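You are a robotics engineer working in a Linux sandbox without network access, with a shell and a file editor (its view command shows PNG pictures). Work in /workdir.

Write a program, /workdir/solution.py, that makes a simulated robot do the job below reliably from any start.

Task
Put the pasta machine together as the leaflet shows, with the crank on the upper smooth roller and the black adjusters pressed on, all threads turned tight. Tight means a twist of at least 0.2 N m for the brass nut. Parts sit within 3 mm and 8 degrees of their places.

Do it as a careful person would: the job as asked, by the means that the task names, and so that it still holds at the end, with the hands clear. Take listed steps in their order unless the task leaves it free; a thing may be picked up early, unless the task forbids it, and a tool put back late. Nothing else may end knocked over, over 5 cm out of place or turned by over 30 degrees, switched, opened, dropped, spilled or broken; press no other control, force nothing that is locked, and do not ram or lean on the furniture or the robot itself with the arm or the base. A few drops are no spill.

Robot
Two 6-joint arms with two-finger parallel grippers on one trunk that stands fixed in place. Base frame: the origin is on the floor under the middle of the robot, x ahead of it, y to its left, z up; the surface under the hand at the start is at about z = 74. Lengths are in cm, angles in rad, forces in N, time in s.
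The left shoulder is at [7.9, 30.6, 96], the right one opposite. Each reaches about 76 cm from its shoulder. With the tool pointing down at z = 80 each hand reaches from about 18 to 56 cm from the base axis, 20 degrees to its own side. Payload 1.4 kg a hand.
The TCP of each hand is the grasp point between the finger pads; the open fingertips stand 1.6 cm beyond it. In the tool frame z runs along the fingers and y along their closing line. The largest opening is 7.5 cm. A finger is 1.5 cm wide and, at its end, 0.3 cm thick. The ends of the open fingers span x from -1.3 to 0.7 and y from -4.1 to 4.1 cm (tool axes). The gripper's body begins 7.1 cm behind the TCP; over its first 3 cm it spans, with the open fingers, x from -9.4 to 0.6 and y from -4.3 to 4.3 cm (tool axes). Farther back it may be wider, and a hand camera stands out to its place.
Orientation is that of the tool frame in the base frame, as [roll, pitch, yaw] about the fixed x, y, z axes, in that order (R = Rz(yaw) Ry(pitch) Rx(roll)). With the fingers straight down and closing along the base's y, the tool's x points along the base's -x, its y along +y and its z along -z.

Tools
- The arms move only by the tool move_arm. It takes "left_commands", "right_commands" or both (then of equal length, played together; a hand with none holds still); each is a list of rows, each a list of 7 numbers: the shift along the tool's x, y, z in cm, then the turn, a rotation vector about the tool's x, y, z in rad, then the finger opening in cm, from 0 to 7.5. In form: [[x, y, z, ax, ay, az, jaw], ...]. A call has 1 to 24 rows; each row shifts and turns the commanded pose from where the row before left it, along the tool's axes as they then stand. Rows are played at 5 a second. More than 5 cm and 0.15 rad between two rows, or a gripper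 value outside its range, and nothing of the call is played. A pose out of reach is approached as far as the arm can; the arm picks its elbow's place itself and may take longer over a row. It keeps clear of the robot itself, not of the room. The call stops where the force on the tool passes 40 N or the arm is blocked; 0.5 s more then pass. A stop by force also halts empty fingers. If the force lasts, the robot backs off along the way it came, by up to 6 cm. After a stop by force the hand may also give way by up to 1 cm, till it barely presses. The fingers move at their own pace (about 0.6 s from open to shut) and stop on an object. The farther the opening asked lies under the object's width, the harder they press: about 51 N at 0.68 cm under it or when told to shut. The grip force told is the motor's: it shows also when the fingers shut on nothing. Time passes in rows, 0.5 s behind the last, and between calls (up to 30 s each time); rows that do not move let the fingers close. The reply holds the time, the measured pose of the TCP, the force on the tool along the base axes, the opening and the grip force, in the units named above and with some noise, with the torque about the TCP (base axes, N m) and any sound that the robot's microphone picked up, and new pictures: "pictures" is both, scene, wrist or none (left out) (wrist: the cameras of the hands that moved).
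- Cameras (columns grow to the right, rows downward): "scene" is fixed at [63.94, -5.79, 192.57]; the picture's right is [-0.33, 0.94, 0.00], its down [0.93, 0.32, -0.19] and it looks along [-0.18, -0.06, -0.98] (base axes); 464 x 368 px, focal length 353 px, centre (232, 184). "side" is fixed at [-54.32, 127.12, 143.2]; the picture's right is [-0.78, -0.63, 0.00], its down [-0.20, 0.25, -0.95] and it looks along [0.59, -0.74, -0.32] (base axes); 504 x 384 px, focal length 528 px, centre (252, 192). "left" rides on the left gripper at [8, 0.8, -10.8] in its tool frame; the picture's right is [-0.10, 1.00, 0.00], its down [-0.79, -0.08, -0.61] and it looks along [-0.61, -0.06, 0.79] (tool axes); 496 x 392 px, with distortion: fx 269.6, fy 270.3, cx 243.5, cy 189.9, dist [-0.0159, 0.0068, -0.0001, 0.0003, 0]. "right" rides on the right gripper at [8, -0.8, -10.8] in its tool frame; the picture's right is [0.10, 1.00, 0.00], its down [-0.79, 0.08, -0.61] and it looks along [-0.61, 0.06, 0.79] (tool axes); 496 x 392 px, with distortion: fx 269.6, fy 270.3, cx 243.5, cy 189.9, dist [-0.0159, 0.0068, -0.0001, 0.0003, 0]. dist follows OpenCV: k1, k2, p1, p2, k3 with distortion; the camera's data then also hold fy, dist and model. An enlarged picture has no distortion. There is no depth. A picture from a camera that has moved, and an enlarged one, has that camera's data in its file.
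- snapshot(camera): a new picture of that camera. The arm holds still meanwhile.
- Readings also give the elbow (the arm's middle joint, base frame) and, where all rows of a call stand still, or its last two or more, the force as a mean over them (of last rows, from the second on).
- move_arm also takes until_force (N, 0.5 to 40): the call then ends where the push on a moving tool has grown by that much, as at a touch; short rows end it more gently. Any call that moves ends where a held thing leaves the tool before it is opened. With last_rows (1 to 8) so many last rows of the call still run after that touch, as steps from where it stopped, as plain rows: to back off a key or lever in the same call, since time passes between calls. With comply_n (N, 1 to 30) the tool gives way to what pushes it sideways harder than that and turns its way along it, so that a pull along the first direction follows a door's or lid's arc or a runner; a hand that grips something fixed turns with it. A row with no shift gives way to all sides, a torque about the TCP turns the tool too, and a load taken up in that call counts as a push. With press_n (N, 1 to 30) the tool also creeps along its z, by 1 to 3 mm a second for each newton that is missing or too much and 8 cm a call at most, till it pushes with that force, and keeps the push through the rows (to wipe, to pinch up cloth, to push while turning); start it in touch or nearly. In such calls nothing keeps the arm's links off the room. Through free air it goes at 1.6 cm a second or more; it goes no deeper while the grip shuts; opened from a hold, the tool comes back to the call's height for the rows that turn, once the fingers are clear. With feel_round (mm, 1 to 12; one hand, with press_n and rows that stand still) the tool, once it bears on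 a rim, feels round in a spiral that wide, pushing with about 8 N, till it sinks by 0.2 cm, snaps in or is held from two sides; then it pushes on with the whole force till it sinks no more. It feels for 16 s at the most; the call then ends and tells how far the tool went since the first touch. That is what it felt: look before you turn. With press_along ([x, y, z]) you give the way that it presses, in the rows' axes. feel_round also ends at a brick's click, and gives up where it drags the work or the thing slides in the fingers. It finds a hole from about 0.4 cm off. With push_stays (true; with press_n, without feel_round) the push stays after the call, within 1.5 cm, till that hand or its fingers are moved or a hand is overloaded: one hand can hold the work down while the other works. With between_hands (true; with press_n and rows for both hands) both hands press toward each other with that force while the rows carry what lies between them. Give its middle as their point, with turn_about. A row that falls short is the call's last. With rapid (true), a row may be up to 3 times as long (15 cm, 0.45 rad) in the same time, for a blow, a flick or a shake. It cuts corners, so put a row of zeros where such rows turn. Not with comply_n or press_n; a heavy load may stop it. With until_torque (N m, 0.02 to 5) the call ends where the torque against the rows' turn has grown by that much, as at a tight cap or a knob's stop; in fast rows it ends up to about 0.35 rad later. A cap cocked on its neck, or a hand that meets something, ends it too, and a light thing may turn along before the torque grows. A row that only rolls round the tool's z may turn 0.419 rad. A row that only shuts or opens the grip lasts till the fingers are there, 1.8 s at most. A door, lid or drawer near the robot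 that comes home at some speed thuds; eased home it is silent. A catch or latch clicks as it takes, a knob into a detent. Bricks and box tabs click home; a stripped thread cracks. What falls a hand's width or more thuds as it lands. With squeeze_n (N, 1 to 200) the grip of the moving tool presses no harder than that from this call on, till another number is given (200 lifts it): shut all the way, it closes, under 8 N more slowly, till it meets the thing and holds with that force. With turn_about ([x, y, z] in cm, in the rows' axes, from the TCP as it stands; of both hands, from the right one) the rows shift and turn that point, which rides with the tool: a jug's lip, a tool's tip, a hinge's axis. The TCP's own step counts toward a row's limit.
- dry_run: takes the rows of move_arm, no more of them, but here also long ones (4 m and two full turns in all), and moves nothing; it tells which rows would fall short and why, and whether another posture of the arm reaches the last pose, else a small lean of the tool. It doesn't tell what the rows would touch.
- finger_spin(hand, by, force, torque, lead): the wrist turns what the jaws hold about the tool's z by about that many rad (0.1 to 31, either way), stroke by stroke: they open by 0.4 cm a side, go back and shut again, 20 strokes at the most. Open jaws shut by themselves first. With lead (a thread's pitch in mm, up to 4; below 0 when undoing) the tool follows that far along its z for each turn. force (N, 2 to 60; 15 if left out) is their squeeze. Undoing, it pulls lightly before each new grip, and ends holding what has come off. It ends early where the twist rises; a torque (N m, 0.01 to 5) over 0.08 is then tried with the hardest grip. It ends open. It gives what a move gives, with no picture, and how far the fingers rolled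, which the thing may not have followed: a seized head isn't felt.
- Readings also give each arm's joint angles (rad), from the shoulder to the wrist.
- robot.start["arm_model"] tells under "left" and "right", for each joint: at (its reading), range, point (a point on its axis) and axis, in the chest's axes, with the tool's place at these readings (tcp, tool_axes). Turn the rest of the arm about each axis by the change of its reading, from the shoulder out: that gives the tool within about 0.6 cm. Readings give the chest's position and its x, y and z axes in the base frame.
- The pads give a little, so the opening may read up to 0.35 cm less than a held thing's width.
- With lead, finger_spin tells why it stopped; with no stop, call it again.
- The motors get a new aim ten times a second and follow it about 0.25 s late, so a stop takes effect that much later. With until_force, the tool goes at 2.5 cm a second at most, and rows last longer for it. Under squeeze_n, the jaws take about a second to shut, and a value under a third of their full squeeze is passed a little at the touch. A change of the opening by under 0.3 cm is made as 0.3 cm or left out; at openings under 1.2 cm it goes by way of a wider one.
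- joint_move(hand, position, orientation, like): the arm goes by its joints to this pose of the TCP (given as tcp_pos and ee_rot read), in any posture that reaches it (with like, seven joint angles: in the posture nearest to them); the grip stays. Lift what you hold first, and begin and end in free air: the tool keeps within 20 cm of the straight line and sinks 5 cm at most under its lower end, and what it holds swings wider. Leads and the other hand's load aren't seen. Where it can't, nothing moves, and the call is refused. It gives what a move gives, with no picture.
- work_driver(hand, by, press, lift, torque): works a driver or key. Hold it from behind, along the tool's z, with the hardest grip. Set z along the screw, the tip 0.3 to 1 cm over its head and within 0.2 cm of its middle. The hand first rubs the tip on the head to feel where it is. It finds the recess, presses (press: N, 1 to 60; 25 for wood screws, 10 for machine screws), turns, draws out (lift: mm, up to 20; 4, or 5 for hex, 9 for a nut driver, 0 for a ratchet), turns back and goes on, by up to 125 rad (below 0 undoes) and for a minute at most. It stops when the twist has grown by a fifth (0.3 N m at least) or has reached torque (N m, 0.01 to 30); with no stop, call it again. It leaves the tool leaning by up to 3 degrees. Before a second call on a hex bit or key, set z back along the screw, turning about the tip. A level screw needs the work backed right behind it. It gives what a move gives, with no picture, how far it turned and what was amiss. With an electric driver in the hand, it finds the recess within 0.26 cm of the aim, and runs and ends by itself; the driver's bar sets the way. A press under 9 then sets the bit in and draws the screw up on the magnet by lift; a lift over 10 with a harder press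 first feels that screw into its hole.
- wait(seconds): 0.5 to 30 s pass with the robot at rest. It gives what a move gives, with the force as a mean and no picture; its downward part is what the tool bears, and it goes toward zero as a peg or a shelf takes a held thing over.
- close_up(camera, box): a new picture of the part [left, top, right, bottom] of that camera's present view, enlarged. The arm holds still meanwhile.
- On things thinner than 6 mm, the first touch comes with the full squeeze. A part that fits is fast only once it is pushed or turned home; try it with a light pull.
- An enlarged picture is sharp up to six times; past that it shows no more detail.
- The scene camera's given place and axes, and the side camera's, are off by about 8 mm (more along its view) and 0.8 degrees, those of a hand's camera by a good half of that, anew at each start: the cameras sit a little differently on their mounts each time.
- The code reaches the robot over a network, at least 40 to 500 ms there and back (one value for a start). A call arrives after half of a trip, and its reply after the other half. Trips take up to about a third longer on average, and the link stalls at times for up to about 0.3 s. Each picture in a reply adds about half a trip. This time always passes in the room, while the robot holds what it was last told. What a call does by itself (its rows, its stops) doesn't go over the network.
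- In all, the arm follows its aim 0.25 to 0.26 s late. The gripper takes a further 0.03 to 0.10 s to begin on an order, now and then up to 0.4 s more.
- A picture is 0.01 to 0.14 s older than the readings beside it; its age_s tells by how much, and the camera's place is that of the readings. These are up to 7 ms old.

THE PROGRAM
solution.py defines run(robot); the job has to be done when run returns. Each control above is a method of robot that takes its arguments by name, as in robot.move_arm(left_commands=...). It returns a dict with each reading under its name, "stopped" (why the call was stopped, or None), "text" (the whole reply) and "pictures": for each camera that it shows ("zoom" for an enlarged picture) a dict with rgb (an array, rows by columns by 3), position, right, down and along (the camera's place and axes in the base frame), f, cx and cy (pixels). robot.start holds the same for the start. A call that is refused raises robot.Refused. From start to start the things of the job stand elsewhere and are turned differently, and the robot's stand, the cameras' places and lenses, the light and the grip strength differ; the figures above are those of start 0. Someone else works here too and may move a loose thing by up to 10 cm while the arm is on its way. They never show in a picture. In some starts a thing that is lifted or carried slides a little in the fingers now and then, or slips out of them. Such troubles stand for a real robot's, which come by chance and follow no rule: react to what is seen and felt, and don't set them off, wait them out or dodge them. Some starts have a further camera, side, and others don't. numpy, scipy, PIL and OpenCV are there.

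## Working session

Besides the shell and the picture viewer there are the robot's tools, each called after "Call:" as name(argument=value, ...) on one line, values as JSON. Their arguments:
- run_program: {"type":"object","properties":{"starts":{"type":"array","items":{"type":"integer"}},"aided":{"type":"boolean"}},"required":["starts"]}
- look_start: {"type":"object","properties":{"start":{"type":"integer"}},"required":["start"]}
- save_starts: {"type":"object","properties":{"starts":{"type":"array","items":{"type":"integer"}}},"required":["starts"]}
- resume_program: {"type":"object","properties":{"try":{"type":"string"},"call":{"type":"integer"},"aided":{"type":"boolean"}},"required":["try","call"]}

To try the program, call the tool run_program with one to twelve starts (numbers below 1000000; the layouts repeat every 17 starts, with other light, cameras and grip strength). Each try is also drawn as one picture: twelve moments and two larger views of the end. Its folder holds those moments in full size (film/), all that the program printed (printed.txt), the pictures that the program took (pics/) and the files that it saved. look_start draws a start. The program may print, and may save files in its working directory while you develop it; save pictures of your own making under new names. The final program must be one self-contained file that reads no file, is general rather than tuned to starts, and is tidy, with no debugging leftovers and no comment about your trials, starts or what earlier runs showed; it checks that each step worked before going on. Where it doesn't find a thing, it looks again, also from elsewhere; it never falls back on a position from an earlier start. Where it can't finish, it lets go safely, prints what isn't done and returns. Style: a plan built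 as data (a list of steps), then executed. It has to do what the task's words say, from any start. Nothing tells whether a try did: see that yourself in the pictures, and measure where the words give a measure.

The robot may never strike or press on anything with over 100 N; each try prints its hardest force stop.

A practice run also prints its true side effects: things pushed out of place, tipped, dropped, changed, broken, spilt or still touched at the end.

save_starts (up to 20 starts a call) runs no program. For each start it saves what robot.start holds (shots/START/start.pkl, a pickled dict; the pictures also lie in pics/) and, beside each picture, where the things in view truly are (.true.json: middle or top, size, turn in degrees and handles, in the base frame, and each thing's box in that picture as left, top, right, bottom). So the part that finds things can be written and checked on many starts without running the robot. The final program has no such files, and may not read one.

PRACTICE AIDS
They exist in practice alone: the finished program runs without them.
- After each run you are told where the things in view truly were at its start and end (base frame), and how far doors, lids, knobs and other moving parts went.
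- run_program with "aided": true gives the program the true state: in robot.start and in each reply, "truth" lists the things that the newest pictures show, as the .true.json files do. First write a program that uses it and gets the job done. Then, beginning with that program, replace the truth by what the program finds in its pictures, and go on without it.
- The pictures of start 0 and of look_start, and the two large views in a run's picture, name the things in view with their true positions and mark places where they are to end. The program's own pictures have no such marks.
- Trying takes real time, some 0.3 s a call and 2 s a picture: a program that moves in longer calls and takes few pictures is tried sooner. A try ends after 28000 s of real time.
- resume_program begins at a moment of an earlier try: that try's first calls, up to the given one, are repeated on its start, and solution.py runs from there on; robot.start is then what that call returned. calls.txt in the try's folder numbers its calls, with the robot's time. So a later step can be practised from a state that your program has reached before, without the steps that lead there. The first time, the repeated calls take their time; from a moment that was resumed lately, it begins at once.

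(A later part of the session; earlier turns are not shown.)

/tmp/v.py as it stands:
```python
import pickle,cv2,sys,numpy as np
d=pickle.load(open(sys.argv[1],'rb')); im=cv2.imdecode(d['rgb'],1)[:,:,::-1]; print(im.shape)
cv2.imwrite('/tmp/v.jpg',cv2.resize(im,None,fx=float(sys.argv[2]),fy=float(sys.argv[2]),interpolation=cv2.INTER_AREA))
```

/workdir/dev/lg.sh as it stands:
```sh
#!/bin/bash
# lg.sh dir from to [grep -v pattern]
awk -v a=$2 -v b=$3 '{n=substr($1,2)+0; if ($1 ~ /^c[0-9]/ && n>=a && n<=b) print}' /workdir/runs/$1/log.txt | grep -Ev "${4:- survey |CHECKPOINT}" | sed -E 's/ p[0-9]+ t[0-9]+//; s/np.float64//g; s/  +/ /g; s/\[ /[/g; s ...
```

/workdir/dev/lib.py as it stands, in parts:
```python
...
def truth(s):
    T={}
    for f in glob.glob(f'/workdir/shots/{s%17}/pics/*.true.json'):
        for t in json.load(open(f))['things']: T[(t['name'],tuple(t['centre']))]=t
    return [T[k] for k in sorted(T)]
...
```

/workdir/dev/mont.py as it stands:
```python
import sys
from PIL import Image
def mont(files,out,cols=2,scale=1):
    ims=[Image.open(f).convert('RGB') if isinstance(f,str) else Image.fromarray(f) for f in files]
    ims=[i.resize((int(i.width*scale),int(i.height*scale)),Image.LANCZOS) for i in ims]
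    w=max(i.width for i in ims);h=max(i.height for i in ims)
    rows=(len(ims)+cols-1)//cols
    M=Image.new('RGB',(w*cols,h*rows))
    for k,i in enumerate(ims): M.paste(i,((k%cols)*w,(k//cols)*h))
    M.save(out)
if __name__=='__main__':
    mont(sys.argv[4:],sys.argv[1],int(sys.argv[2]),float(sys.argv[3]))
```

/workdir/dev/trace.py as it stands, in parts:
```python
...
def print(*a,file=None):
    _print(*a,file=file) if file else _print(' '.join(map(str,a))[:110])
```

```bash
cd /workdir; grep -E "^c(366|368|499|644|646|773|830|834|854|858|894) .*(rivals|thing|scan)" runs/050_start96/log.txt | sed -E 's/ p[0-9]+ t[0-9]+//; s/np.float64//g; s/[()]//g; s/(^|[^0-9])0\.([0-9])/\1.\2/g' | cut -c1-330; sed -n 1,140p src/e_view.py
```

```text
c366 rivals [.44, .83, .0, 2, .57, .89, .0, 0, .56, .88, .0, 0, .52, .66, .0, 1, .65, 1.0, .0, 1, .53, 1.0, .0, 2, .29, .33, .0, 2, .94, 1.0, .0, 3, .93, 1.0, .0, 3]
c366 thing slide block score .94 [ .01  1.02 -.23] turn 117.0 [42.26 40.71 74.74]
c368 rivals [.25, .0, .0, 3, .02, .0, .0, 0, .09, .0, .0, 0, .19, .0, .0, 1, .16, .0, .0, 1, .03, .0, .73, 2, .3, .13, .0, 2, .17, .0, .0, 3, .14, .0, .02, 3]
c368 thing slide block score .46 [ 5.35 -.36  .08] turn 91.9 [47.61 40.35 74.82]
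c499 rivals [.53, 1.0, .0, 1, .37, .94, .0, 0, .18, .0, .0, 0, .54, 1.0, .0, 1, .16, .0, .0, 1, .17, .0, .0, 2, .13, .01, .0, 2, .38, .5, .0, 3, .37, .92, .0, 3]
c499 thing slide block score .53 [-.11 -.09 -.01] turn 2.3 [ 37.8  -12.78  76.54]
c644 scan slide block [38.   40.   74.83] [array[41.75, 40.85, 74.82], .7797528368057378]
c646 rivals [.56, .83, .0, 0, .52, .83, .0, 0, .46, .67, .0, 0, .48, .72, .0, 1, .28, .87, .0, 1, .44, .81, .0, 2, .35, .76, .0, 2, .42, .17, .0, 3, .43, .17, .0, 3]
c646 thing slide block score .60 [ .37 -.16 -.08] turn 1.6 [42.13 40.69 74.74]
c773 rivals [.51, .67, .0, 0, .5, .79, .0, 0, .54, .56, .0, 1, .21, .12, .0, 1, .32, .4, .0, 2, .45, .79, .0, 2, .3, .0, .0, 3]
c773 thing slide block score .59 [-.13 -.09 -.07] turn .9 [39.24 47.81 74.72]
c830 rivals [.19, .0, .0, 0, .77, .99, .0, 0, .75, 1.0, .0, 0, .47, .33, .0, 1, .6, .5, .0, 1, .31, .33, .0, 2, .46, .33, .0, 2, .64, 1.0, .0, 3, .73, 1.0, .0, 3, -.0, .0, .0, 4, -.0, 1.0, .0, 4]
c830 thing top bar score .77 [ 5.69 -3.34  .42] turn 7.9 [ 46.89 -30.9   76.09]
c834 rivals [.2, .34, .0, 0, .32, .33, .0, 0, .2, .1, .0, 0, .19, .0, .0, 1, .35, .27, .0, 1, .19, .0, .0, 2, .29, .19, .0, 2, .18, .0, .0, 3, .14, .0, .0, 3, .18, .18, .0, 4, .11, .0, .0, 4]
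c834 thing top bar score .50 [ 5.    1.81 -1.13] turn 113.5 [ 51.89 -29.09  74.97]
c854 rivals [.34, .22, .0, 0, .77, 1.0, .0, 0, .71, 1.0, .0, 0, .33, .17, .0, 1, .23, .0, .0, 1, .23, .0, .0, 2, .33, .17, .0, 2, .7, 1.0, .0, 3, .65, .83, .0, 3, -.0, .0, .0, 4, -.0, .0, .0, 4]
c854 thing top bar score .77 [ 4.   -3.53  .41] turn 5.8 [ 45.21 -31.08  76.09]
c858 rivals [.16, .0, .0, 0, .37, .97, .0, 0, .34, .83, .0, 0, .56, 1.0, .0, 1, .26, .0, .0, 1, .54, 1.0, .0, 2, .23, .0, .0, 2, .28, .5, .0, 3, .27, .59, .0, 3, .2, .0, .0, 4, .28, .17, .0, 4]
c858 thing top bar score .56 [-3.43  4.64 -1.43] turn 176.5 [ 41.77 -26.44  74.66]
c894 rivals [.06, .03, .0, 0, .16, .03, .0, 0, .14, .0, .0, 0, .2, .0, .0, 1, .16, .08, .0, 1, .17, .11, .0, 2, .2, .0, .0, 2, .12, .0, .0, 3, .2, .0, .0, 3, .1, .0, .0, 4, .07, .0, .0, 4]
c894 thing top bar score .34 [ 5.21 -2.47 -.97] turn 101.9 [ 53.84 -35.9   74.63]
# ---------------------------------------------------------------- pictures and edge matching

def camera_pose(picture):
    axes = np.array([picture["right"], picture["down"], picture["along"]], float).T
    return pose(picture["position"], Rotation.from_matrix(axes).as_matrix())


def nudge(T, step, centre=None):
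    """The pose turned by step[3:] about a centre and shifted by step[:3], both along the outer axes."""
    centre = T[:3, 3] if centre is None else centre
    R = rot(step[3:])
    return pose(centre + R @ (T[:3, 3] - centre) + step[:3], R @ T[:3, :3])


def offset_of(T, reference, centre=None):
    """The step that nudges the reference into T."""
    centre = reference[:3, 3] if centre is None else centre
    return np.concatenate([apply(T @ inv(reference), centre) - centre, rotvec(T[:3, :3] @ reference[:3, :3].T)])


class View:
    """One picture as a pinhole image, with the camera's pose as it is believed to be."""

    BINS = 12

    def __init__(self, picture, T=None):
        self.rgb = np.ascontiguousarray(picture["rgb"][:, :, :3])
        self.f = np.array([picture["f"], picture.get("fy", picture["f"])], float)
        self.c = np.array([picture["cx"], picture["cy"]], float) - 0.5
        if np.any(picture.get("dist", 0)):
            K = np.array([[self.f[0], 0, self.c[0]], [0, self.f[1], self.c[1]], [0, 0, 1]])
            self.rgb = cv2.undistort(self.rgb, K, np.array(picture["dist"], float))
        self.size = np.array(self.rgb.shape[1::-1])
        self.stated = camera_pose(picture)
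        self.T = self.stated if T is None else T
        self.maps, self.paints, self.changed = {}, None, np.False_

    @property
    def tones(self):
        if "tones" not in self.maps:
            r, g, b = cv2.split(np.log(cv2.GaussianBlur(self.rgb.astype(np.float32), (0, 0), 0.8) + 14))
            self.maps["tones"] = cv2.merge([(r + g + b) / 3, 1.3 * (r - g), 0.7 * ((r + g) / 2 - b)])
        return self.maps["tones"]

    def crop(self, point, radius, most=math.inf):
        """The part of the picture round a point, shrunk to at most `most` pixels per cm."""
        scale, middle = self.scale(point), self.project(point)
        low = np.clip(np.round(middle - radius * scale), 0, self.size - 16).astype(int)
        high = np.clip(np.round(middle + radius * scale), low + 16, self.size).astype(int)
        part = copy.copy(self)
        part.size = np.maximum(np.round((high - low) * min(1.0, most / scale)), 8).astype(int)
        factor = part.size / (high - low)
        cut = lambda image: cv2.resize(image[low[1]:high[1], low[0]:high[0]], tuple(part.size), interpolation=cv2.INTER_AREA)
        part.rgb, part.maps = cut(self.rgb), {}
        part.paints = None if self.paints is None else np.array([cut(layer) for layer in self.paints])
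        part.f, part.c = self.f * factor, (self.c - low + 0.5) * factor - 0.5
        return part

    def project(self, points):
        local = (np.asarray(points, float) - self.T[:3, 3]) @ self.T[:3, :3]
        return local[..., :2] / np.maximum(local[..., 2:], 0.5) * self.f + self.c

    def inside(self, pixels, border=3):
        return ((pixels > border) & (pixels < self.size - 1 - border)).all(-1)

    def marks(self, mask, points):
        """A mask's values where the picture shows these points."""
        x, y = np.clip(self.project(points), 0, self.size - 1).astype(int).T
        return mask[y, x]

    def rays(self, pixels):
        flat = (np.asarray(pixels, float) - self.c) / self.f
        return np.concatenate([flat, np.ones_like(flat[..., :1])], -1) @ self.T[:3, :3].T

    def on_level(self, pixels, z):
        rays = self.rays(pixels)
        return self.T[:3, 3] + rays * ((z - self.T[2, 3]) / rays[..., 2:])

    def scale(self, point):
        """Pixels per cm at a point."""
        return self.f[0] / max(1.0, (point - self.T[:3, 3]) @ self.T[:3, 2])

    def mask(self, placed):
        out = np.zeros(self.size[::-1], np.uint8)
        for shape, T in placed:
            for hull in shape.hulls:
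                pixels = np.clip(self.project(apply(T, hull)), -2000, 2000)
                cv2.fillConvexPoly(out, cv2.convexHull(np.round(pixels * 8).astype(np.int32)), 1, cv2.LINE_8, 3)
        return out > 0

    def visible(self, shape, T, blockers, most=700, border=3):
        """Edge points of a shape (own frame) that this picture should show."""
        edges = shape.contour(apply(inv(T), self.T[:3, 3]))
        points = apply(T, edges[:, :3])
        pixels = self.project(points)
        run = np.linalg.norm(self.project(points + 0.1 * edges[:, 3:] @ T[:3, :3].T) - pixels, axis=1) * 10
        keep = self.inside(pixels, border) & ((points - self.T[:3, 3]) @ self.T[:3, 2] > 2)
        share = np.minimum(1, run * shape.spacing / 3.0) * keep
        share *= min(1.0, 1.6 * most / max(share.sum(), 1))
        keep = np.diff(np.floor(np.cumsum(share)), prepend=0) > 0
        edges, points = edges[keep], points[keep]
        return edges[~blockers.hidden(self.T[:3, 3], points)]

    def normals(self, points, directions):
        pixels = self.project(points)
        along = unit(self.project(points + 0.02 * directions) - pixels)
        return pixels, along[:, ::-1] * (-1, 1)

    def edge_profile(self, pixels, normals, reach):
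        """Edge strength across each point at whole-pixel steps from -reach to reach."""
        steps = np.arange(-reach - 1, reach + 2)
        along = normals[:, ::-1] * (1, -1)
        line = pixels[:, None] + steps[None, :, None] * normals[:, None]
        side = [cv2.remap(self.tones, (line + k * along[:, None]).astype(np.float32), None, cv2.INTER_LINEAR,
                          borderMode=cv2.BORDER_REPLICATE) for k in (-1.5, 0, 1.5)]
        mean = sum(side) / 3
        across = np.linalg.norm(mean[:, 2:] - mean[:, :-2], axis=2) / 2
        lengthwise = np.linalg.norm(side[2] - side[0], axis=2)[:, 1:-1] / 3
        return np.maximum(across - 0.8 * lengthwise, 0)

    def match(self, pixels, normals, reach):
        """For each point the offset to the likeliest edge across it, and how clear that edge is (0..1)."""
        strength = self.edge_profile(pixels, normals, reach + 1)
        before, here, after = strength[:, :-2], strength[:, 1:-1], strength[:, 2:]
        place = np.arange(-reach, reach + 1) + np.clip(0.5 * (before - after) / np.minimum(before - 2 * here + after, -1e-6), -0.5, 0.5)
        clear = np.maximum(here - 0.008, 0) * (here >= before) * (here > after)
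        clear = clear / (clear + 0.035)
        best = np.argmax(clear * np.exp(-1.5 * (place / reach) ** 2), 1)
        rows = np.arange(len(pixels))
        return place[rows, best], clear[rows, best]

    def response(self, blur):
        """Per edge direction, how near each pixel is to a clear edge of that direction."""
        if "raw" not in self.maps:
            gx, gy = (cv2.Sobel(self.tones, cv2.CV_32F, *d, ksize=3) / 8 for d in ((1, 0), (0, 1)))
            xx, yy, xy = (gx * gx).sum(2), (gy * gy).sum(2), (gx * gy).sum(2)
            angle = 0.5 * np.arctan2(2 * xy, xx - yy)
            size = np.sqrt(np.hypot(xx - yy, 2 * xy))
            size = np.maximum(size - 0.008, 0) * (size > 0.6 * cv2.dilate(size, np.ones((3, 3))))
            size = size / (size + 0.035)
```

```bash
cd /workdir; sed -n 140,351p src/e_view.py; cat src/c_tground.py
```

```text
            size = size / (size + 0.035)
            self.maps["raw"] = [(size * np.maximum(np.cos(2 * (angle - k * math.pi / self.BINS)), 0) ** 3).astype(np.float32)
                                for k in range(self.BINS)]
        if blur not in self.maps:
            disc = cv2.getStructuringElement(cv2.MORPH_ELLIPSE, (2 * blur - 1, 2 * blur - 1))
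            self.maps[blur] = np.stack([cv2.GaussianBlur(cv2.dilate(m, disc), (0, 0), 0.5 * blur) for m in self.maps["raw"]])
        return self.maps[blur]

    def bins(self, normals):
        return np.round(np.arctan2(normals[:, 1], normals[:, 0]) * self.BINS / math.pi).astype(int) % self.BINS

    def slide(self, pixels, normals, reach, blur):
        """Mean edge response of a point set for every shift within reach: the shifts and their scores."""
        steps = np.arange(-(reach // blur), reach // blur + 1) * blur
        x, y = (np.clip(np.round(pixels[:, k]).astype(int)[:, None] + steps, 0, self.size[k] - 1) for k in (0, 1))
        score = self.response(blur)[self.bins(normals)[:, None, None], y[:, :, None], x[:, None, :]].mean(0)
        return np.stack(np.meshgrid(steps, steps), -1).reshape(-1, 2), score.ravel()


class Unknown:
    """A pose to be estimated: its prior mean and information about a centre, and the present estimate."""

    def __init__(self, T, cov, centre=None):
        self.prior, self.T = T, T
        self.centre = T[:3, 3].copy() if centre is None else np.array(centre, float)
        self.cov = np.array(cov, float)
        self.info = np.linalg.inv(self.cov)

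    @property
    def offset(self):
        return offset_of(self.T, self.prior, self.centre)

    @property
    def strain(self):
        return self.offset @ self.info @ self.offset

    @property
    def pivot(self):
        return apply(self.T @ inv(self.prior), self.centre)


def spread(shifts, turns, R=None):
    """Covariance from standard deviations in cm and degrees along the axes R."""
    cov = np.diag(np.concatenate([np.broadcast_to(shifts, 3), np.broadcast_to(turns, 3) * DEG]) ** 2)
    if R is None:
        return cov
    axes = np.kron(np.eye(2), R[:3, :3])
    return axes @ cov @ axes.T


class Body:
    """A shape in a fit. Its pose is an Unknown (or fixed), possibly given relative to a carrier Unknown."""

    def __init__(self, shape, where, carrier=None, matched=True):
        self.shape, self.where, self.carrier, self.matched = shape, where, carrier, matched
        self.support, self.seen = 0.0, 0

    @property
    def T(self):
        own = self.where.T if isinstance(self.where, Unknown) else self.where
        return own if self.carrier is None else self.carrier.T @ own


def edge_rows(view, camera, body, edges, reach, columns):
    """Residuals (pixels), clearness and Jacobian of one body's edge points in one view."""
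    T = body.T
    points = apply(T, edges[:, :3])
    pixels, normals = view.normals(points, edges[:, 3:] @ T[:3, :3].T)
    residual, clear = view.match(pixels, normals, reach)
    local = (points - view.T[:3, 3]) @ view.T[:3, :3]
    g = normals * view.f / local[:, 2:]
    g = np.hstack([g, -(g * local[:, :2]).sum(1, keepdims=True) / local[:, 2:]]) @ view.T[:3, :3].T
    J = np.zeros((len(points), 6 * len(columns)))

    def add(unknown, gradient, at):
        if unknown in columns:
            k = 6 * columns.index(unknown)
            J[:, k:k + 6] += np.hstack([gradient, np.cross(at - unknown.pivot, gradient)])

    add(camera, -g, points)
    add(body.carrier, g, points)
    outer = np.eye(4) if body.carrier is None else body.carrier.T
    if isinstance(body.where, Unknown):
        add(body.where, g @ outer[:3, :3], apply(inv(outer), points))
    return residual, clear * view.inside(pixels, 1), J


def fit(views, bodies, reaches=(8, 5, 3, 3, 2)):
    """Moves the unknown poses till the bodies' edges lie on the pictures' edges.

    views holds (view, camera): camera is the Unknown that carries the view, or None for a known one."""
    columns = []
    for unknown in [c for _, c in views] + [b.where for b in bodies] + [b.carrier for b in bodies]:
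        if isinstance(unknown, Unknown) and unknown not in columns:
            columns.append(unknown)
    mounts = [None if camera is None else inv(camera.T) @ view.T for view, camera in views]
    prior = np.zeros((6 * len(columns),) * 2)
    for k, unknown in enumerate(columns):
        prior[6 * k:6 * k + 6, 6 * k:6 * k + 6] = unknown.info
    H, pairs = prior, []
    for turn_number, reach in enumerate(reaches):
        if turn_number % 2 == 0:
            blockers = Solids((b.shape, b.T) for b in bodies)
            pairs = [(v, c, b, v.visible(b.shape, b.T, blockers)) for v, c in views for b in bodies if b.matched]
            pairs = [p for p in pairs if len(p[3])]
        if not pairs:
            break
        rows = [edge_rows(v, c, b, e, reach, columns) for v, c, b, e in pairs]
        residual, clear, J = (np.concatenate(part) for part in zip(*rows))
        noise = np.concatenate([np.full(len(e), 1.5 + 0.06 * v.scale(apply(b.T, b.shape.centre))) for v, _, b, e in pairs])
        offsets = np.concatenate([unknown.offset for unknown in columns])
        step = np.zeros(len(offsets))
        for width in (1.0, 0.6, 0.4):
            weight = clear / (1 + ((residual - J @ step) / max(0.8, width * reach * 0.6)) ** 2) ** 2 / noise ** 2
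            H = prior + J.T @ (J * weight[:, None])
            step = np.linalg.solve(H, J.T @ (weight * residual) - prior @ offsets)
        for k, unknown in enumerate(columns):
            unknown.T = nudge(unknown.T, step[6 * k:6 * k + 6], unknown.pivot)
        for (view, camera), mount in zip(views, mounts):
            if camera is not None:
                view.T = camera.T @ mount
    cov = np.linalg.inv(H)
    for k, unknown in enumerate(columns):
        unknown.cov = cov[6 * k:6 * k + 6, 6 * k:6 * k + 6]
    for body in bodies:
        agree = []
        for view, camera, b, edges in pairs:
            if b is body:
                width = 1.0 + 0.025 * view.scale(apply(b.T, b.shape.centre))
                residual, clear, _ = edge_rows(view, camera, b, edges, math.ceil(1.5 * width), [])
                agree.append(np.minimum(1, 2 * clear) * np.exp(-0.5 * (residual / width) ** 2))
        body.seen = sum(map(len, agree))
        body.support = float(np.concatenate(agree).mean()) if agree else 0.0
    return columns, cov


def breed(view, points, directions, cov, centre, unseen, count):
    """Unlike nudges of edge points, drawn from a prior and bred by how well they agree with the picture; the best first."""
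    bins = view.bins(view.normals(points, directions)[1])
    unseen = np.pad(unseen[1:-1, 1:-1], 1, constant_values=True)
    random, root = np.random.default_rng(0), np.linalg.cholesky(cov)
    draws = np.vstack([np.zeros(6), 1.2 * random.standard_normal((2500, 6))])
    for blur, stir in ((6, 0.3), (4, 0.15), (3, 0.08), (2, 0)):
        steps = draws @ root.T
        turned = (points - centre) @ Rotation.from_rotvec(steps[:, 3:]).as_matrix().transpose(0, 2, 1)
        pixels = view.project(turned + (centre + steps[:, :3])[:, None])
        x, y = np.moveaxis(np.clip(np.round(pixels), 0, view.size - 1).astype(int), 2, 0)
        score = np.where(unseen[y, x], 0.35, view.response(blur)[bins, y, x]).mean(1) - 0.003 * (draws ** 2).sum(1)
        order, kept = np.argsort(-score)[:300], []
        while len(order) and len(kept) < (24 if stir else count):
            kept.append(order[0])
            order = order[np.linalg.norm(pixels[order, ::4] - pixels[order[0], ::4], axis=2).max(1) > 2.5 * blur]
        draws = np.repeat(draws[kept], 50, 0) + stir * random.standard_normal((50 * len(kept), 6)) * random.random((50 * len(kept), 1)) * 1.5
    return steps[kept]


def scatter(view, shape, T, cov, centre, others):
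    """Poses of a shape, round T, from which a fit is worth starting."""
    edges = view.visible(shape, T, Solids([(shape, T)]), 100, -80)
    if len(edges) < 10:
        return []
    nearer = [(s, P) for s, P in others if np.linalg.norm(apply(P, s.centre) - view.T[:3, 3]) < np.linalg.norm(centre - view.T[:3, 3]) - s.radius / 3]
    return [nudge(T, step, centre) for step in breed(view, apply(T, edges[:, :3]), edges[:, 3:] @ T[:3, :3].T, cov, centre, view.mask(nearer), 6)]


def camera_starts(view, cov, marks, hiding):
    """Poses of the camera, round its present one, from which a fit of known bodies is worth starting."""
    stated, eye, blockers = view.T, view.T[:3, 3], Solids((b.shape, b.T) for b in marks + hiding)
    sets = [(b, view.visible(b.shape, b.T, blockers, 130)) for b in marks if b.matched]
    points = np.vstack([apply(b.T, e[:, :3]) for b, e in sets])
    directions = np.vstack([e[:, 3:] @ b.T[:3, :3].T for b, e in sets])
    if len(points) < 20:
        return []
    points, directions = points[::1 + len(points) // 220], directions[::1 + len(points) // 220]
    middle, unseen = points.mean(0), view.mask((b.shape, b.T) for b in hiding if b.carrier)
    across = stated[:3, :2].T @ np.hstack([-np.eye(3), skew(middle - eye)]) * view.scale(middle)
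    doubt, seeds = math.sqrt(np.linalg.eigvalsh(across @ cov @ across.T).max()), [stated]
    if doubt > 9:
        roll, ranked = math.sqrt(stated[:3, 2] @ cov[3:, 3:] @ stated[:3, 2]), []
        gain = cov @ across.T @ np.linalg.inv(across @ cov @ across.T)
        for angle in np.linspace(-2.5, 2.5, 1 + 2 * round(roll / DEG)) * roll * (roll > 0.5 * DEG):
            view.T = nudge(stated, np.concatenate([[0, 0, 0], unit(middle - eye) * angle]))
            shifts, score = view.slide(*view.normals(points, directions), int(min(3.5 * doubt + 4, 180)), 6)
            ranked.append((score.max(), nudge(view.T, gain @ shifts[score.argmax()])))
        seeds = [T for _, T in sorted(ranked, key=lambda item: -item[0])[:2]] + seeds * int(doubt < 16)
        cov = cov - (1 - (8 / doubt) ** 2) * gain @ across @ cov
    starts = []
    for view.T in seeds:
        steps = breed(view, points, directions, cov, view.T[:3, 3], unseen, 6 // len(seeds) + 1)
        starts += [inv(nudge(np.eye(4), step, view.T[:3, 3])) @ view.T for step in steps]
    view.T = stated
    return starts


def align(view, camera, marks, hiding):
    """Moves a camera till known bodies lie on its picture; gives how well they do, and on how many points."""
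    def outcome(T, reaches):
        view.T = camera.T = T
        fit([(view, camera)], marks + hiding, reaches)
        seen = sum(b.seen for b in marks)
        support = sum(b.support * b.seen for b in marks) / max(seen, 1)
        return support - 0.002 * camera.strain, support, seen, camera.T, camera.cov

    cov = camera.cov
    best = outcome(camera.prior, (7, 5, 4, 3, 2))
    if best[0] < 0.82:
        view.T = camera.T = camera.prior
        others = [outcome(T, (6, 4, 3, 3, 2)) for T in camera_starts(view, cov, marks, hiding)]
        best = max(others + [(best[0] + 0.015, *best[1:])], key=lambda item: item[0])
    _, support, seen, camera.T, camera.cov = best
    view.T = camera.T
    return support, seen
# ---------------------------------------------------------------- maps of the table

class Chart:
    """A raster over the table."""

    CELL, ORIGIN, SIZE = 0.25, np.array([10.0, -75.0]), (340, 600)

    def cells(self, points):
        return np.round((points[..., :2] - self.ORIGIN) / self.CELL).astype(np.int32)

    def paint(self, raster, points, value):
        cv2.fillConvexPoly(raster, cv2.convexHull(self.cells(points)[:, ::-1]), float(value))

    def read(self, raster, points):
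        cells = np.clip(self.cells(points), 0, np.array(self.SIZE) - 1)
        return raster[cells[..., 0], cells[..., 1]]


class Relief(Chart):
    """The heights of the table and of the things, up to a top, on which a fallen part can come to lie."""

    def __init__(self, level, placed=(), top=3.4):
        self.level, self.placed, self.heights = level, placed, np.full(self.SIZE, level, np.float32)
        for hull in sorted((apply(T, hull) for shape, T in placed for hull in shape.hulls), key=lambda hull: hull[:, 2].max()):
            if hull[:, 2].max() < level + top:
                self.paint(self.heights, hull, hull[:, 2].max())

    def under(self, shape, T):
        """Points of a shape and the heights under them; a graze at its rim does not count."""
        points, centre = apply(T, shape.skin), apply(T, shape.centre)
        inward = unit((centre - points) * (1, 1, 0) + 1e-6)
        return points, np.minimum(self.read(self.heights, points), self.read(self.heights, points + 0.4 * inward))

    def sunk(self, shape, T):
        points, heights = self.under(shape, T)
        return max(0.0, np.percentile(heights - points[:, 2], 98) - 0.3)

    def bears(self, shape, T):
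        return self.under(shape, T)[1].max() > self.level + 0.1

    def settle(self, shape, T, eye):
        """The pose, about the same for this eye, in which a shape rests on what is under it."""
        for _ in range(2 * int(self.bears(shape, T))):
            (points, heights), centre = self.under(shape, T), apply(T, shape.centre)
            levers = np.column_stack([np.ones(len(points)), (points - centre)[:, :2]])
            rise, a, b = linprog((1, 0, 0), -levers, points[:, 2] - heights, bounds=[(None, None)] + 2 * [(-0.035 * shape.radius, 0.035 * shape.radius)]).x
            T = nudge(T, np.concatenate([(eye - centre) * rise / (eye - centre)[2], (b, -a, 0)]), centre)
        return T
```

```bash
cd /workdir/dev; python3 - <<'E'
from lib import *
for t in truth(11):
    if 'bar' in t['name'] or 'block' in t['name']: print(t['name'],t['centre'],t['yaw'])
E
cd ..; grep -E "survey (top bar|bar rack|adjuster)" runs/050_start96/log.txt | sed -E 's/ p[0-9]+ t[0-9]+//; s/np.float64//g; s/[()]//g; s/(^|[^0-9])0\.([0-9])/\1.\2/g' | cut -c1-170 | head -64; bash dev/lg.sh 050_start96 46 125 " survey |CHECKPOINT| move | sight |rivals|in touch|held|approach"
```

```text
slide block [29.4, 27.7, 75.0] 158.0
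slide block [32.6, 2.2, 75.0] -62.0
slide block [39.1, 11.2, 75.0] 131.0
slide block [46.8, -21.2, 75.0] 93.0
top bar [41.8, -27.6, 75.8] 172.0
top bar [51.6, -44.9, 75.1] 141.0
c17 survey top bar [[50.7, -44.4, 76.0], 142, .92, [41.2, -27.4, 75.8], 173, .77]
c17 survey adjuster [[37.1, -52.6, 75.2], -26, .75, [29.7, -42.4, 75.2], 147, .73]
c17 survey bar rack [[38.8, -28.5, 74.6], 90, .81]
c113 survey top bar [[50.7, -44.7, 75.7], 141, .92, [41.2, -27.6, 75.6], -7, .77]
c113 survey adjuster [[37.1, -52.9, 74.9], -23, .76, [29.6, -42.7, 74.9], 142, .62]
c113 survey bar rack [[38.8, -28.7, 74.4], 90, .81]
c300 survey top bar [[50.8, -44.7, 75.7], 141, .92, [41.2, -27.6, 75.5], -6, .76]
c300 survey adjuster [[37.1, -52.9, 74.9], -23, .78, [29.7, -42.6, 74.9], 148, .72]
c300 survey bar rack [[38.8, -28.7, 74.4], 90, .79]
c315 survey top bar [[50.8, -44.7, 75.7], 141, .93, [41.2, -27.6, 75.5], -6, .76]
c315 survey adjuster [[37.1, -52.9, 74.9], -23, .8, [29.7, -42.6, 74.9], 148, .67]
c315 survey bar rack [[38.8, -28.7, 74.4], 90, .78]
c384 survey top bar [[50.8, -44.6, 75.7], 141, .92, [41.2, -27.6, 75.5], -7, .77]
c384 survey adjuster [[37.1, -52.9, 74.9], -23, .75, [29.7, -42.6, 74.9], 147, .74]
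c384 survey bar rack [[38.8, -28.6, 74.4], 90, .81]
c399 survey top bar [[50.8, -44.6, 75.7], 141, .93, [41.2, -27.6, 75.5], -7, .77]
c399 survey adjuster [[37.1, -52.9, 74.9], -23, .79, [29.7, -42.6, 74.9], 148, .65]
c399 survey bar rack [[38.8, -28.6, 74.4], 90, .8]
c414 survey top bar [[50.8, -44.6, 75.7], 141, .93, [41.2, -27.6, 75.5], 173, .77]
c414 survey adjuster [[37.1, -52.9, 74.9], -23, .76, [29.7, -42.6, 74.9], 146, .73]
c414 survey bar rack [[38.8, -28.6, 74.4], 90, .8]
c429 survey top bar [[50.8, -44.6, 75.7], 141, .93, [41.2, -27.6, 75.5], 173, .77]
c429 survey adjuster [[37.1, -52.9, 74.9], -26, .74, [29.7, -42.6, 74.9], 148, .68]
c429 survey bar rack [[38.8, -28.6, 74.4], 90, .81]
c444 survey top bar [[50.8, -44.6, 75.7], 141, .93, [41.2, -27.6, 75.5], -7, .76]
c444 survey adjuster [[37.1, -52.9, 74.9], -26, .69, [29.6, -42.5, 74.9], 155, .65]
c444 survey bar rack [[38.8, -28.6, 74.4], 90, .8]
c459 survey top bar [[50.8, -44.6, 75.7], 141, .93, [41.2, -27.6, 75.5], -7, .77]
c459 survey adjuster [[37.1, -52.9, 74.9], -23, .76, [29.7, -42.7, 74.9], 144, .6]
c459 survey bar rack [[38.8, -28.6, 74.4], 90, .81]
c523 survey top bar [[50.7, -44.6, 75.7], 141, .93, [41.1, -27.5, 75.7], 173, .8]
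c523 survey adjuster [[37.1, -52.9, 75.0], -23, .77, [29.4, -43.0, 75.0], 136, .45]
c523 survey bar rack [[38.7, -28.7, 74.4], 90, .81]
c538 survey top bar [[50.7, -44.6, 75.7], 141, .92, [41.2, -27.6, 75.6], -6, .76]
c538 survey adjuster [[37.1, -52.9, 75.0], -23, .77, [29.5, -43.0, 75.0], 137, .51]
c538 survey bar rack [[38.7, -28.7, 74.4], 90, .8]
c553 survey top bar [[50.7, -44.6, 75.7], 141, .93, [41.2, -27.6, 75.6], -6, .77]
c553 survey adjuster [[37.1, -53.0, 75.0], -20, .62, [29.6, -42.7, 75.0], 142, .55]
c553 survey bar rack [[38.7, -28.7, 74.4], 90, .81]
c579 survey top bar [[50.9, -44.6, 75.7], 141, .92, [41.3, -27.5, 75.6], -6, .76]
c579 survey adjuster [[37.3, -52.8, 75.0], -26, .76, [29.7, -42.7, 75.0], 142, .59]
c579 survey bar rack [[38.8, -28.6, 74.4], 90, .79]
c595 survey top bar [[50.9, -44.6, 75.7], 141, .93, [41.2, -27.5, 75.7], 173, .81]
c595 survey adjuster [[37.3, -52.9, 75.0], -26, .79, [29.8, -42.7, 75.0], 142, .6]
c595 survey bar rack [[38.9, -28.6, 74.4], 90, .81]
c610 survey top bar [[50.9, -44.6, 75.7], 141, .92, [41.2, -27.5, 75.7], 173, .81]
c610 survey adjuster [[37.3, -52.8, 75.0], -26, .77, [29.8, -42.7, 75.0], 142, .6]
c610 survey bar rack [[38.9, -28.6, 74.4], 90, .8]
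c759 survey top bar [[50.9, -44.6, 75.8], 141, .93, [41.2, -27.5, 75.7], 173, .8]
c759 survey adjuster [[37.3, -52.9, 75.0], -26, .75, [29.8, -42.6, 75.0], 148, .71]
c759 survey bar rack [[38.8, -28.6, 74.4], 90, .81]
c850 survey top bar [[41.2, -27.5, 75.7], 173, .8]
c850 survey adjuster [[37.3, -52.9, 75.0], -26, .79, [29.8, -42.6, 75.0], 147, .65]
c850 survey bar rack [[38.8, -28.7, 74.4], 90, .81]
c874 survey top bar [[41.2, -27.5, 75.7], 173, .8]
c874 survey adjuster [[37.2, -53.0, 75.0], -27, .65, [29.7, -42.7, 75.0], 141, .6]
c874 survey bar rack [[38.8, -28.7, 74.4], 90, .81]
c910 survey top bar [[41.2, -27.5, 75.7], 173, .79]
c910 survey adjuster [[37.3, -52.9, 75.0], -25, .79, [29.8, -42.7, 75.0], 143, .61]
c910 survey bar rack [[38.9, -28.6, 74.4], 90, .8]
c957 survey top bar [[41.1, -27.6, 74.6], -4, .92]
c957 survey adjuster [[37.4, -52.9, 74.9], -26, .78, [29.8, -42.7, 74.9], 142, .6]
c957 survey bar rack [[38.9, -28.6, 74.4], 90, .79]
c972 survey top bar [[41.1, -27.6, 74.6], -4, .92]
c46 STEP bring the base within reach
c46 berth [43. 0. 73.83] 90.0
c48 thing crank score .79 [-.22 -.13 -.09] turn .2 [34.5 -10.18 74.74]
c48 pick right crank off .27 .2 room .30 margin .78
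c57 put crank [-.22 -.08 -.2]
c64 thing slide block score .96 [-.31 .04 .06] turn 3.2 [38.19 11.24 74.86]
c64 pick left slide block off .32 3.2 room .87 margin .88
c76 put slide block [.17 .15 -.03]
c90 slide [43.42 -.11 73.77] 89.51356498178515 [[4.2, -1.0, -3.0], [5.4, .5, -3.2]]
c125 STEP gather the far parts
c125 STEP fit the side frame at the crank end
```

```bash
cd /workdir; bash dev/lg.sh 050_start96 644 800 " survey |CHECKPOINT| move | sight |rivals|in touch|approach|scan" | cut -c1-90 | awk 'NR<8 || NR>30' | head -30;  bash dev/lg.sh 050_start96 922 1135 " survey |CHECKPOINT| move | sight |rivals|in touch|approach|scan"; grep -E "survey (adjuster)" runs/050_start96/log.txt | sed -E 's/ p[0-9]+ t[0-9]+//; s/np.float64//g; s/[()]//g; s/(^|[^0-9])0\.([0-9])/\1.\2/g' | cut -c1-170 | sed -n 22,34p;  bash dev/lg.sh 050_start96 1678 1735 " survey |CHECKPOINT| move | sight |in touch|approach|scan"
```

```text
c646 thing slide block score .60 [.37 -.16 -.08] turn 1.6 [42.13 40.69 74.74]
c646 pick left slide block off .43 1.6 room .95 margin .80
c651 held slide block support .67 seen 152 [-.03 -.01 .03] [-.26 -.17 .14] width 2.25
c653 held slide block support .62 seen 121 [-.01 .01 -.02] [-.11 .22 .04] width 2.25
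c653 held slide block support .65 seen 123 [.01 -.06 -.05] [-.66 .41 -.41] width 2.25
c655 held slide block support .60 seen 124 [.01 0. -.01] [-.06 .15 .02] width 2.25
c655 held slide block support .66 seen 112 [-.31 -.08 .1] [-2.11 8.01 -.87] width 2.25
c724 held slide block support .59 seen 125 [0. .01 -0.] [-.16 -.13 .09] width 2.25
c731 held slide block support .62 seen 134 [0. -.01 0.] [-.18 -.19 .04] width 2.25
c731 held slide block support .61 seen 136 [-.01 -.01 0.] [-.15 -.22 .03] width 2.25
c735 TROUBLE the front slide block at the crank end does not go in 
c739 held slide block support .51 seen 163 [-.01 .01 -.01] [-.09 -.49 .1] width 2.25
c739 held slide block support .63 seen 124 [-.49 .03 .64] [.36 -10.71 .78] width 2.25
c741 put slide block [-.13 -.09 -.21]
c770 STEP fit the front slide block at the crank end
c773 thing slide block score .59 [-.13 -.09 -.07] turn .9 [39.24 47.81 74.72]
c773 pick left slide block off .20 .9 room .90 margin .93
c778 held slide block support .60 seen 157 [.16 .02 -.01] [-.01 1.53 .1] width 2.25
c778 held slide block support .67 seen 154 [.04 -.06 -.06] [-2.44 6.87 -1.05] width 2.25
c780 held slide block support .75 seen 142 [.01 .01 -.01] [-.07 .13 -.01] width 2.25
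c782 held slide block support .66 seen 117 [0. -.01 -0.] [-.2 -.03 -.02] width 2.25
c782 held slide block support .64 seen 121 [.03 -.01 -0.] [-.2 -.03 .05] width 2.25
c785 held slide block support .67 seen 117 [-.01 0. .01] [-.15 -.05 .05] width 2.25
c785 held slide block support .68 seen 118 [-.02 .01 .01] [-.13 -.08 .03] width 2.25
c789 held slide block support .61 seen 103 [-0. -.02 0.] [0. .02 -.08] width 2.25
c789 held slide block support .69 seen 77 [-.07 -0. .02] [.02 -.01 -.04] width 2.25
c792 held slide block support .77 seen 92 [-.01 .02 -.01] [-.12 -.09 -.04] width 2.25
c792 held slide block support .77 seen 78 [-.06 .03 .01] [-.11 -.04 -.05] width 2.25
c799 measure slide block support .70 seen 94 [-.01 0. -.24] [-0. -.03 .13]
c799 STEP fit the top bar at the guard end
c922 STEP fit the top bar at the crank end
c926 thing top bar score .73 [3.6 -.13 -.5] turn 176.0 [44.84 -27.67 75.16]
c926 pin [-.29 -.37 -.04 -.21]
c926 pick left top bar off 5.18 29.4 room 1.23 margin -.86
c930 thing top bar score .75 [-3.56 .07 -1.03] turn 152.6 [41.32 -27.7 75.11]
c930 pin [-.42 -.02 -1.14 -.77]
c930 pick right top bar off 3.74 28.8 room -.66 margin .42
c932 thing top bar score .51 [.08 .01 .03] turn 3.1 [41.4 -27.69 75.14]
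c932 pin [.15 -.67 -1.2 -1.91]
c932 pick right top bar off .12 3.1 room 1.06 margin 1.06
c938 TEXT ['stopped in row 6 (right hand): the held thing left the tool; the commanded pose is now the measured one'] None
c938 stopped right stopped in row 6 (right hand): the held thing left the tool; the commanded pose is now the measured one
c939 LOST top bar [41.21 -27.58 77.9]
c939 TROUBLE the top bar slipped out of the fingers 
c982 STEP fit the top bar at the crank end
c985 thing top bar score .90 [-.11 -.27 .66] turn 172.0 [40.95 -27.85 75.25]
c985 pin [.58 -.16 0. -.41]
c985 pick right top bar off 2.40 172.0 room -26.01 margin -1.80
c989 thing top bar score .86 [-.07 .36 .32] turn 1.0 [40.88 -27.49 75.57]
c989 pin [1.17 -.11 -.09 -.72]
c989 pick left top bar off .48 1.0 room .40 margin .41
c996 held top bar support .91 seen 204 [.12 -0. .04] [-.63 3.13 .34] width .57
c998 TEXT ['heard: thud', 'stopped in row 6 (left hand): the held thing left the tool; the commanded pose is now the measured one'] 'thud'
c998 stopped left stopped in row 6 (left hand): the held thing left the tool; the commanded pose is now the measured one
c999 LOST top bar [40.15 46.5 89.49]
c999 TROUBLE the top bar slipped out of the fingers 
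c1028 STEP fit the top bar at the crank end
c1031 thing top bar score .62 [.36 -.52 .55] turn .4 [47.58 41.95 76.44]
c1031 pin [-.2 -.24 -.26 -.1]
c1031 pick left top bar off .92 179.6 room 1.26 margin -.68
c1031 TROUBLE no grip works for the top bar 
c1058 STEP fit the top bar at the crank end
c1061 thing top bar score .64 [.35 -.4 .53] turn 2.0 [47.52 41.85 76.47]
c1061 pin [-.18 -.24 -.26 -.18]
c1061 pick left top bar off .77 2.0 room 1.84 margin .26
c1067 held top bar support .59 seen 194 [.01 .06 -.1] [.3 .35 .43] width 1.5
c1067 held top bar support .62 seen 189 [.1 .07 -.19] [1.42 1.39 -.07] width 1.5
c1070 held top bar support .64 seen 196 [-.02 .02 -.05] [.1 -.42 .05] width 1.5
c1072 put top bar [-.07 0. .85]
c1077 thing top bar score .61 [.55 1.03 -.05] turn 179.9 [39.98 47.53 74.52]
c1077 pin [-.14 -.26 -.41 -.35]
c1077 pick left top bar off 8.34 179.9 room -3.55 margin -.74
c1079 thing top bar score .94 [.57 -1.18 .29] turn 178.9 [40.55 46.35 74.8]
c1079 pin [.45 -.27 -.5 -.65]
c1079 pick left top bar off 1.87 178.9 room -13.48 margin -1.21
c1081 thing top bar score .94 [.04 -.04 .01] turn .2 [40.59 46.31 74.81]
c1081 pin [.9 -.54 -1. -1.28]
c1081 pick left top bar off .06 .2 room .16 margin 1.01
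c1086 held top bar support .93 seen 236 [-.06 0. -.06] [-.06 -.75 -.39] width 1.5
c1088 held top bar support .89 seen 240 [-.01 -.01 -.01] [.03 -.01 .12] width 1.5
c1090 held top bar support .91 seen 238 [0. -0. -0.] [-.02 .08 -.05] width 1.5
c1090 held top bar support .91 seen 238 [-.02 -0. .02] [.01 .28 -.08] width 1.5
c1094 held top bar support .89 seen 238 [0. -0. -.02] [.06 .02 .01] width 1.5
c1094 held top bar support .89 seen 240 [.01 -.01 -.01] [.07 -.16 -.01] width 1.5
c1097 held top bar support .90 seen 231 [-.01 0. 0.] [.02 .11 -.01] width 1.5
c1097 held top bar support .90 seen 231 [-.01 0. 0.] [.02 .09 -.01] width 1.5
c1100 held top bar support .90 seen 230 [-0. -0. 0.] [.1 -.05 .03] width 1.5
c1100 held top bar support .86 seen 231 [-.1 -0. .11] [-.02 .69 -0.] width 1.5
c1103 held top bar support .88 seen 231 [-.01 -.01 .04] [.01 -.15 .01] width 1.5
c1103 held top bar support .81 seen 231 [-.08 -.01 .1] [-0. .52 -.05] width 1.5
c1110 held top bar support .89 seen 230 [-.02 -0. -.01] [.01 -1.03 -.07] width 1.5
c1110 held top bar support .70 seen 232 [-.12 -.01 .06] [.07 .37 -.23] width 1.5
c1117 held top bar support .89 seen 239 [-.01 0. -.03] [.01 -1.44 .05] width 1.5
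c1117 held top bar support .89 seen 240 [-.02 0. -.02] [-0. -1.46 .05] width 1.5
c1126 held top bar support .90 seen 232 [-.04 -0. .05] [0. .86 .09] width 1.53
c1126 held top bar support .91 seen 232 [-0. -0. .02] [.04 .55 .11] width 1.53
c1133 measure top bar support .85 seen 270 [.01 -.01 .09] [-.2 .23 .54]
c1133 STEP fit the brass nut at the guard end
c972 survey adjuster [[37.4, -52.9, 74.9], -23, .76, [29.9, -42.6, 74.9], 146, .73]
c1017 survey adjuster [[29.9, -42.6, 74.9], 145, .75, [37.3, -53.0, 74.9], -20, .61]
c1048 survey adjuster [[37.3, -52.9, 74.9], -22, .76, [29.8, -42.7, 74.9], 147, .61]
c1442 survey adjuster [[29.8, -42.6, 74.9], 145, .68, [37.3, -53.0, 74.9], -20, .62]
c1492 survey adjuster [[29.9, -42.7, 74.9], 145, .77, [37.3, -52.9, 74.9], -26, .74]
c1569 survey adjuster [[37.3, -52.9, 74.9], -23, .74, [29.8, -42.7, 74.9], 142, .63]
c1697 survey adjuster [[29.9, -42.6, 74.9], 148, .75]
c1712 survey adjuster [[29.9, -42.6, 74.9], 145, .8]
c1728 survey adjuster [[29.9, -42.6, 74.9], 145, .78]
c1796 survey adjuster []
c1811 survey adjuster []
c1826 survey adjuster []
c1874 survey adjuster []
c1678 measure gear guard support .79 seen 208 [.01 0. -.06] [-.31 .37 -.2]
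c1678 STEP fit the adjuster at the guard end
c1681 rivals [((.03), (.0), .0, 0), ((.03), (.0), .0, 0), ((.04), (.0), .0, 0), ((.03), (.0), .0, 1), ((.05), (.0), .0, 2)]
c1681 thing adjuster score .04 [.28 -.43 .05] turn .6 [37.62 -53.32 74.94]
c1681 TROUBLE the adjuster is not where it was 
c1728 STEP fit the adjuster at the guard end
c1731 rivals [((.82), (.95), .0, 0)]
c1731 thing adjuster score .84 [.15 -.3 -0.] turn 7.1 [30.01 -42.94 74.9]
c1731 pick right adjuster off .48 7.1 room .73 margin .82
```

```bash
cd /workdir; python3 /tmp/v.py runs/050_start96/view_1728.pkl 0.6; cp /tmp/v.jpg /tmp/v1.jpg; python3 /tmp/v.py runs/050_start96/view_1569.pkl 0.6; python3 - <<'E'
import cv2,numpy as np
a=cv2.imread('/tmp/v.jpg');b=cv2.imread('/tmp/v1.jpg');c=cv2.imread('/workdir/runs/050_start96/ov/1681_adjuster.jpg');print(a.shape)
h,w=a.shape[:2]
a=a[:,:w//2];b=b[:,:w//2]
c=cv2.resize(c,None,fx=.7,fy=.7);c=np.pad(c,((0,h-c.shape[0]),(0,0),(0,0)))
cv2.imwrite('/tmp/m.jpg',np.hstack([a,b,c]))
E
```

```text
(1219, 1537, 3)
(1219, 1537, 3)
(731, 922, 3)
```

View /tmp/m.jpg

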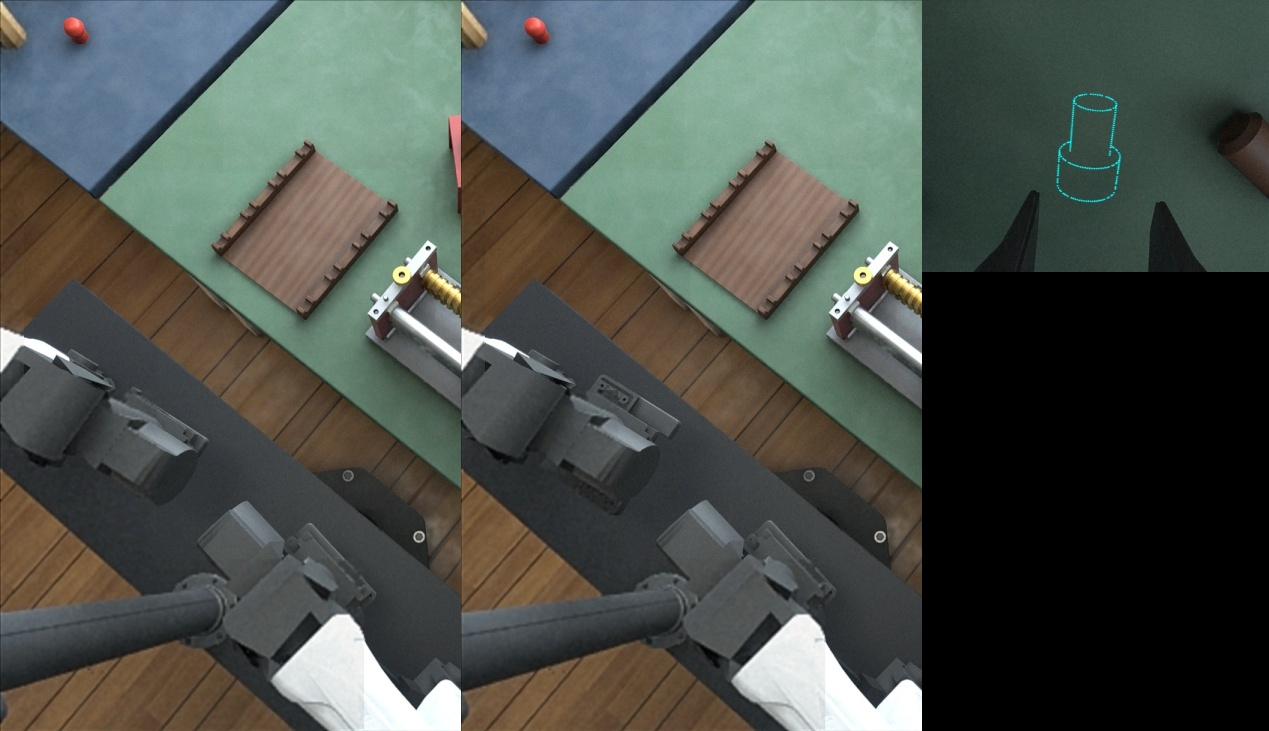

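```bash
cd /workdir; python3 - <<'E'
import cv2,numpy as np
a=cv2.imread('/tmp/v.jpg');b=cv2.imread('/tmp/v1.jpg')
h,w=a.shape[:2]
cv2.imwrite('/tmp/m.jpg',np.hstack([a[h//4:,w//2-40:],b[h//4:,w//2-40:]]))
E
```

```text
(no output)
```

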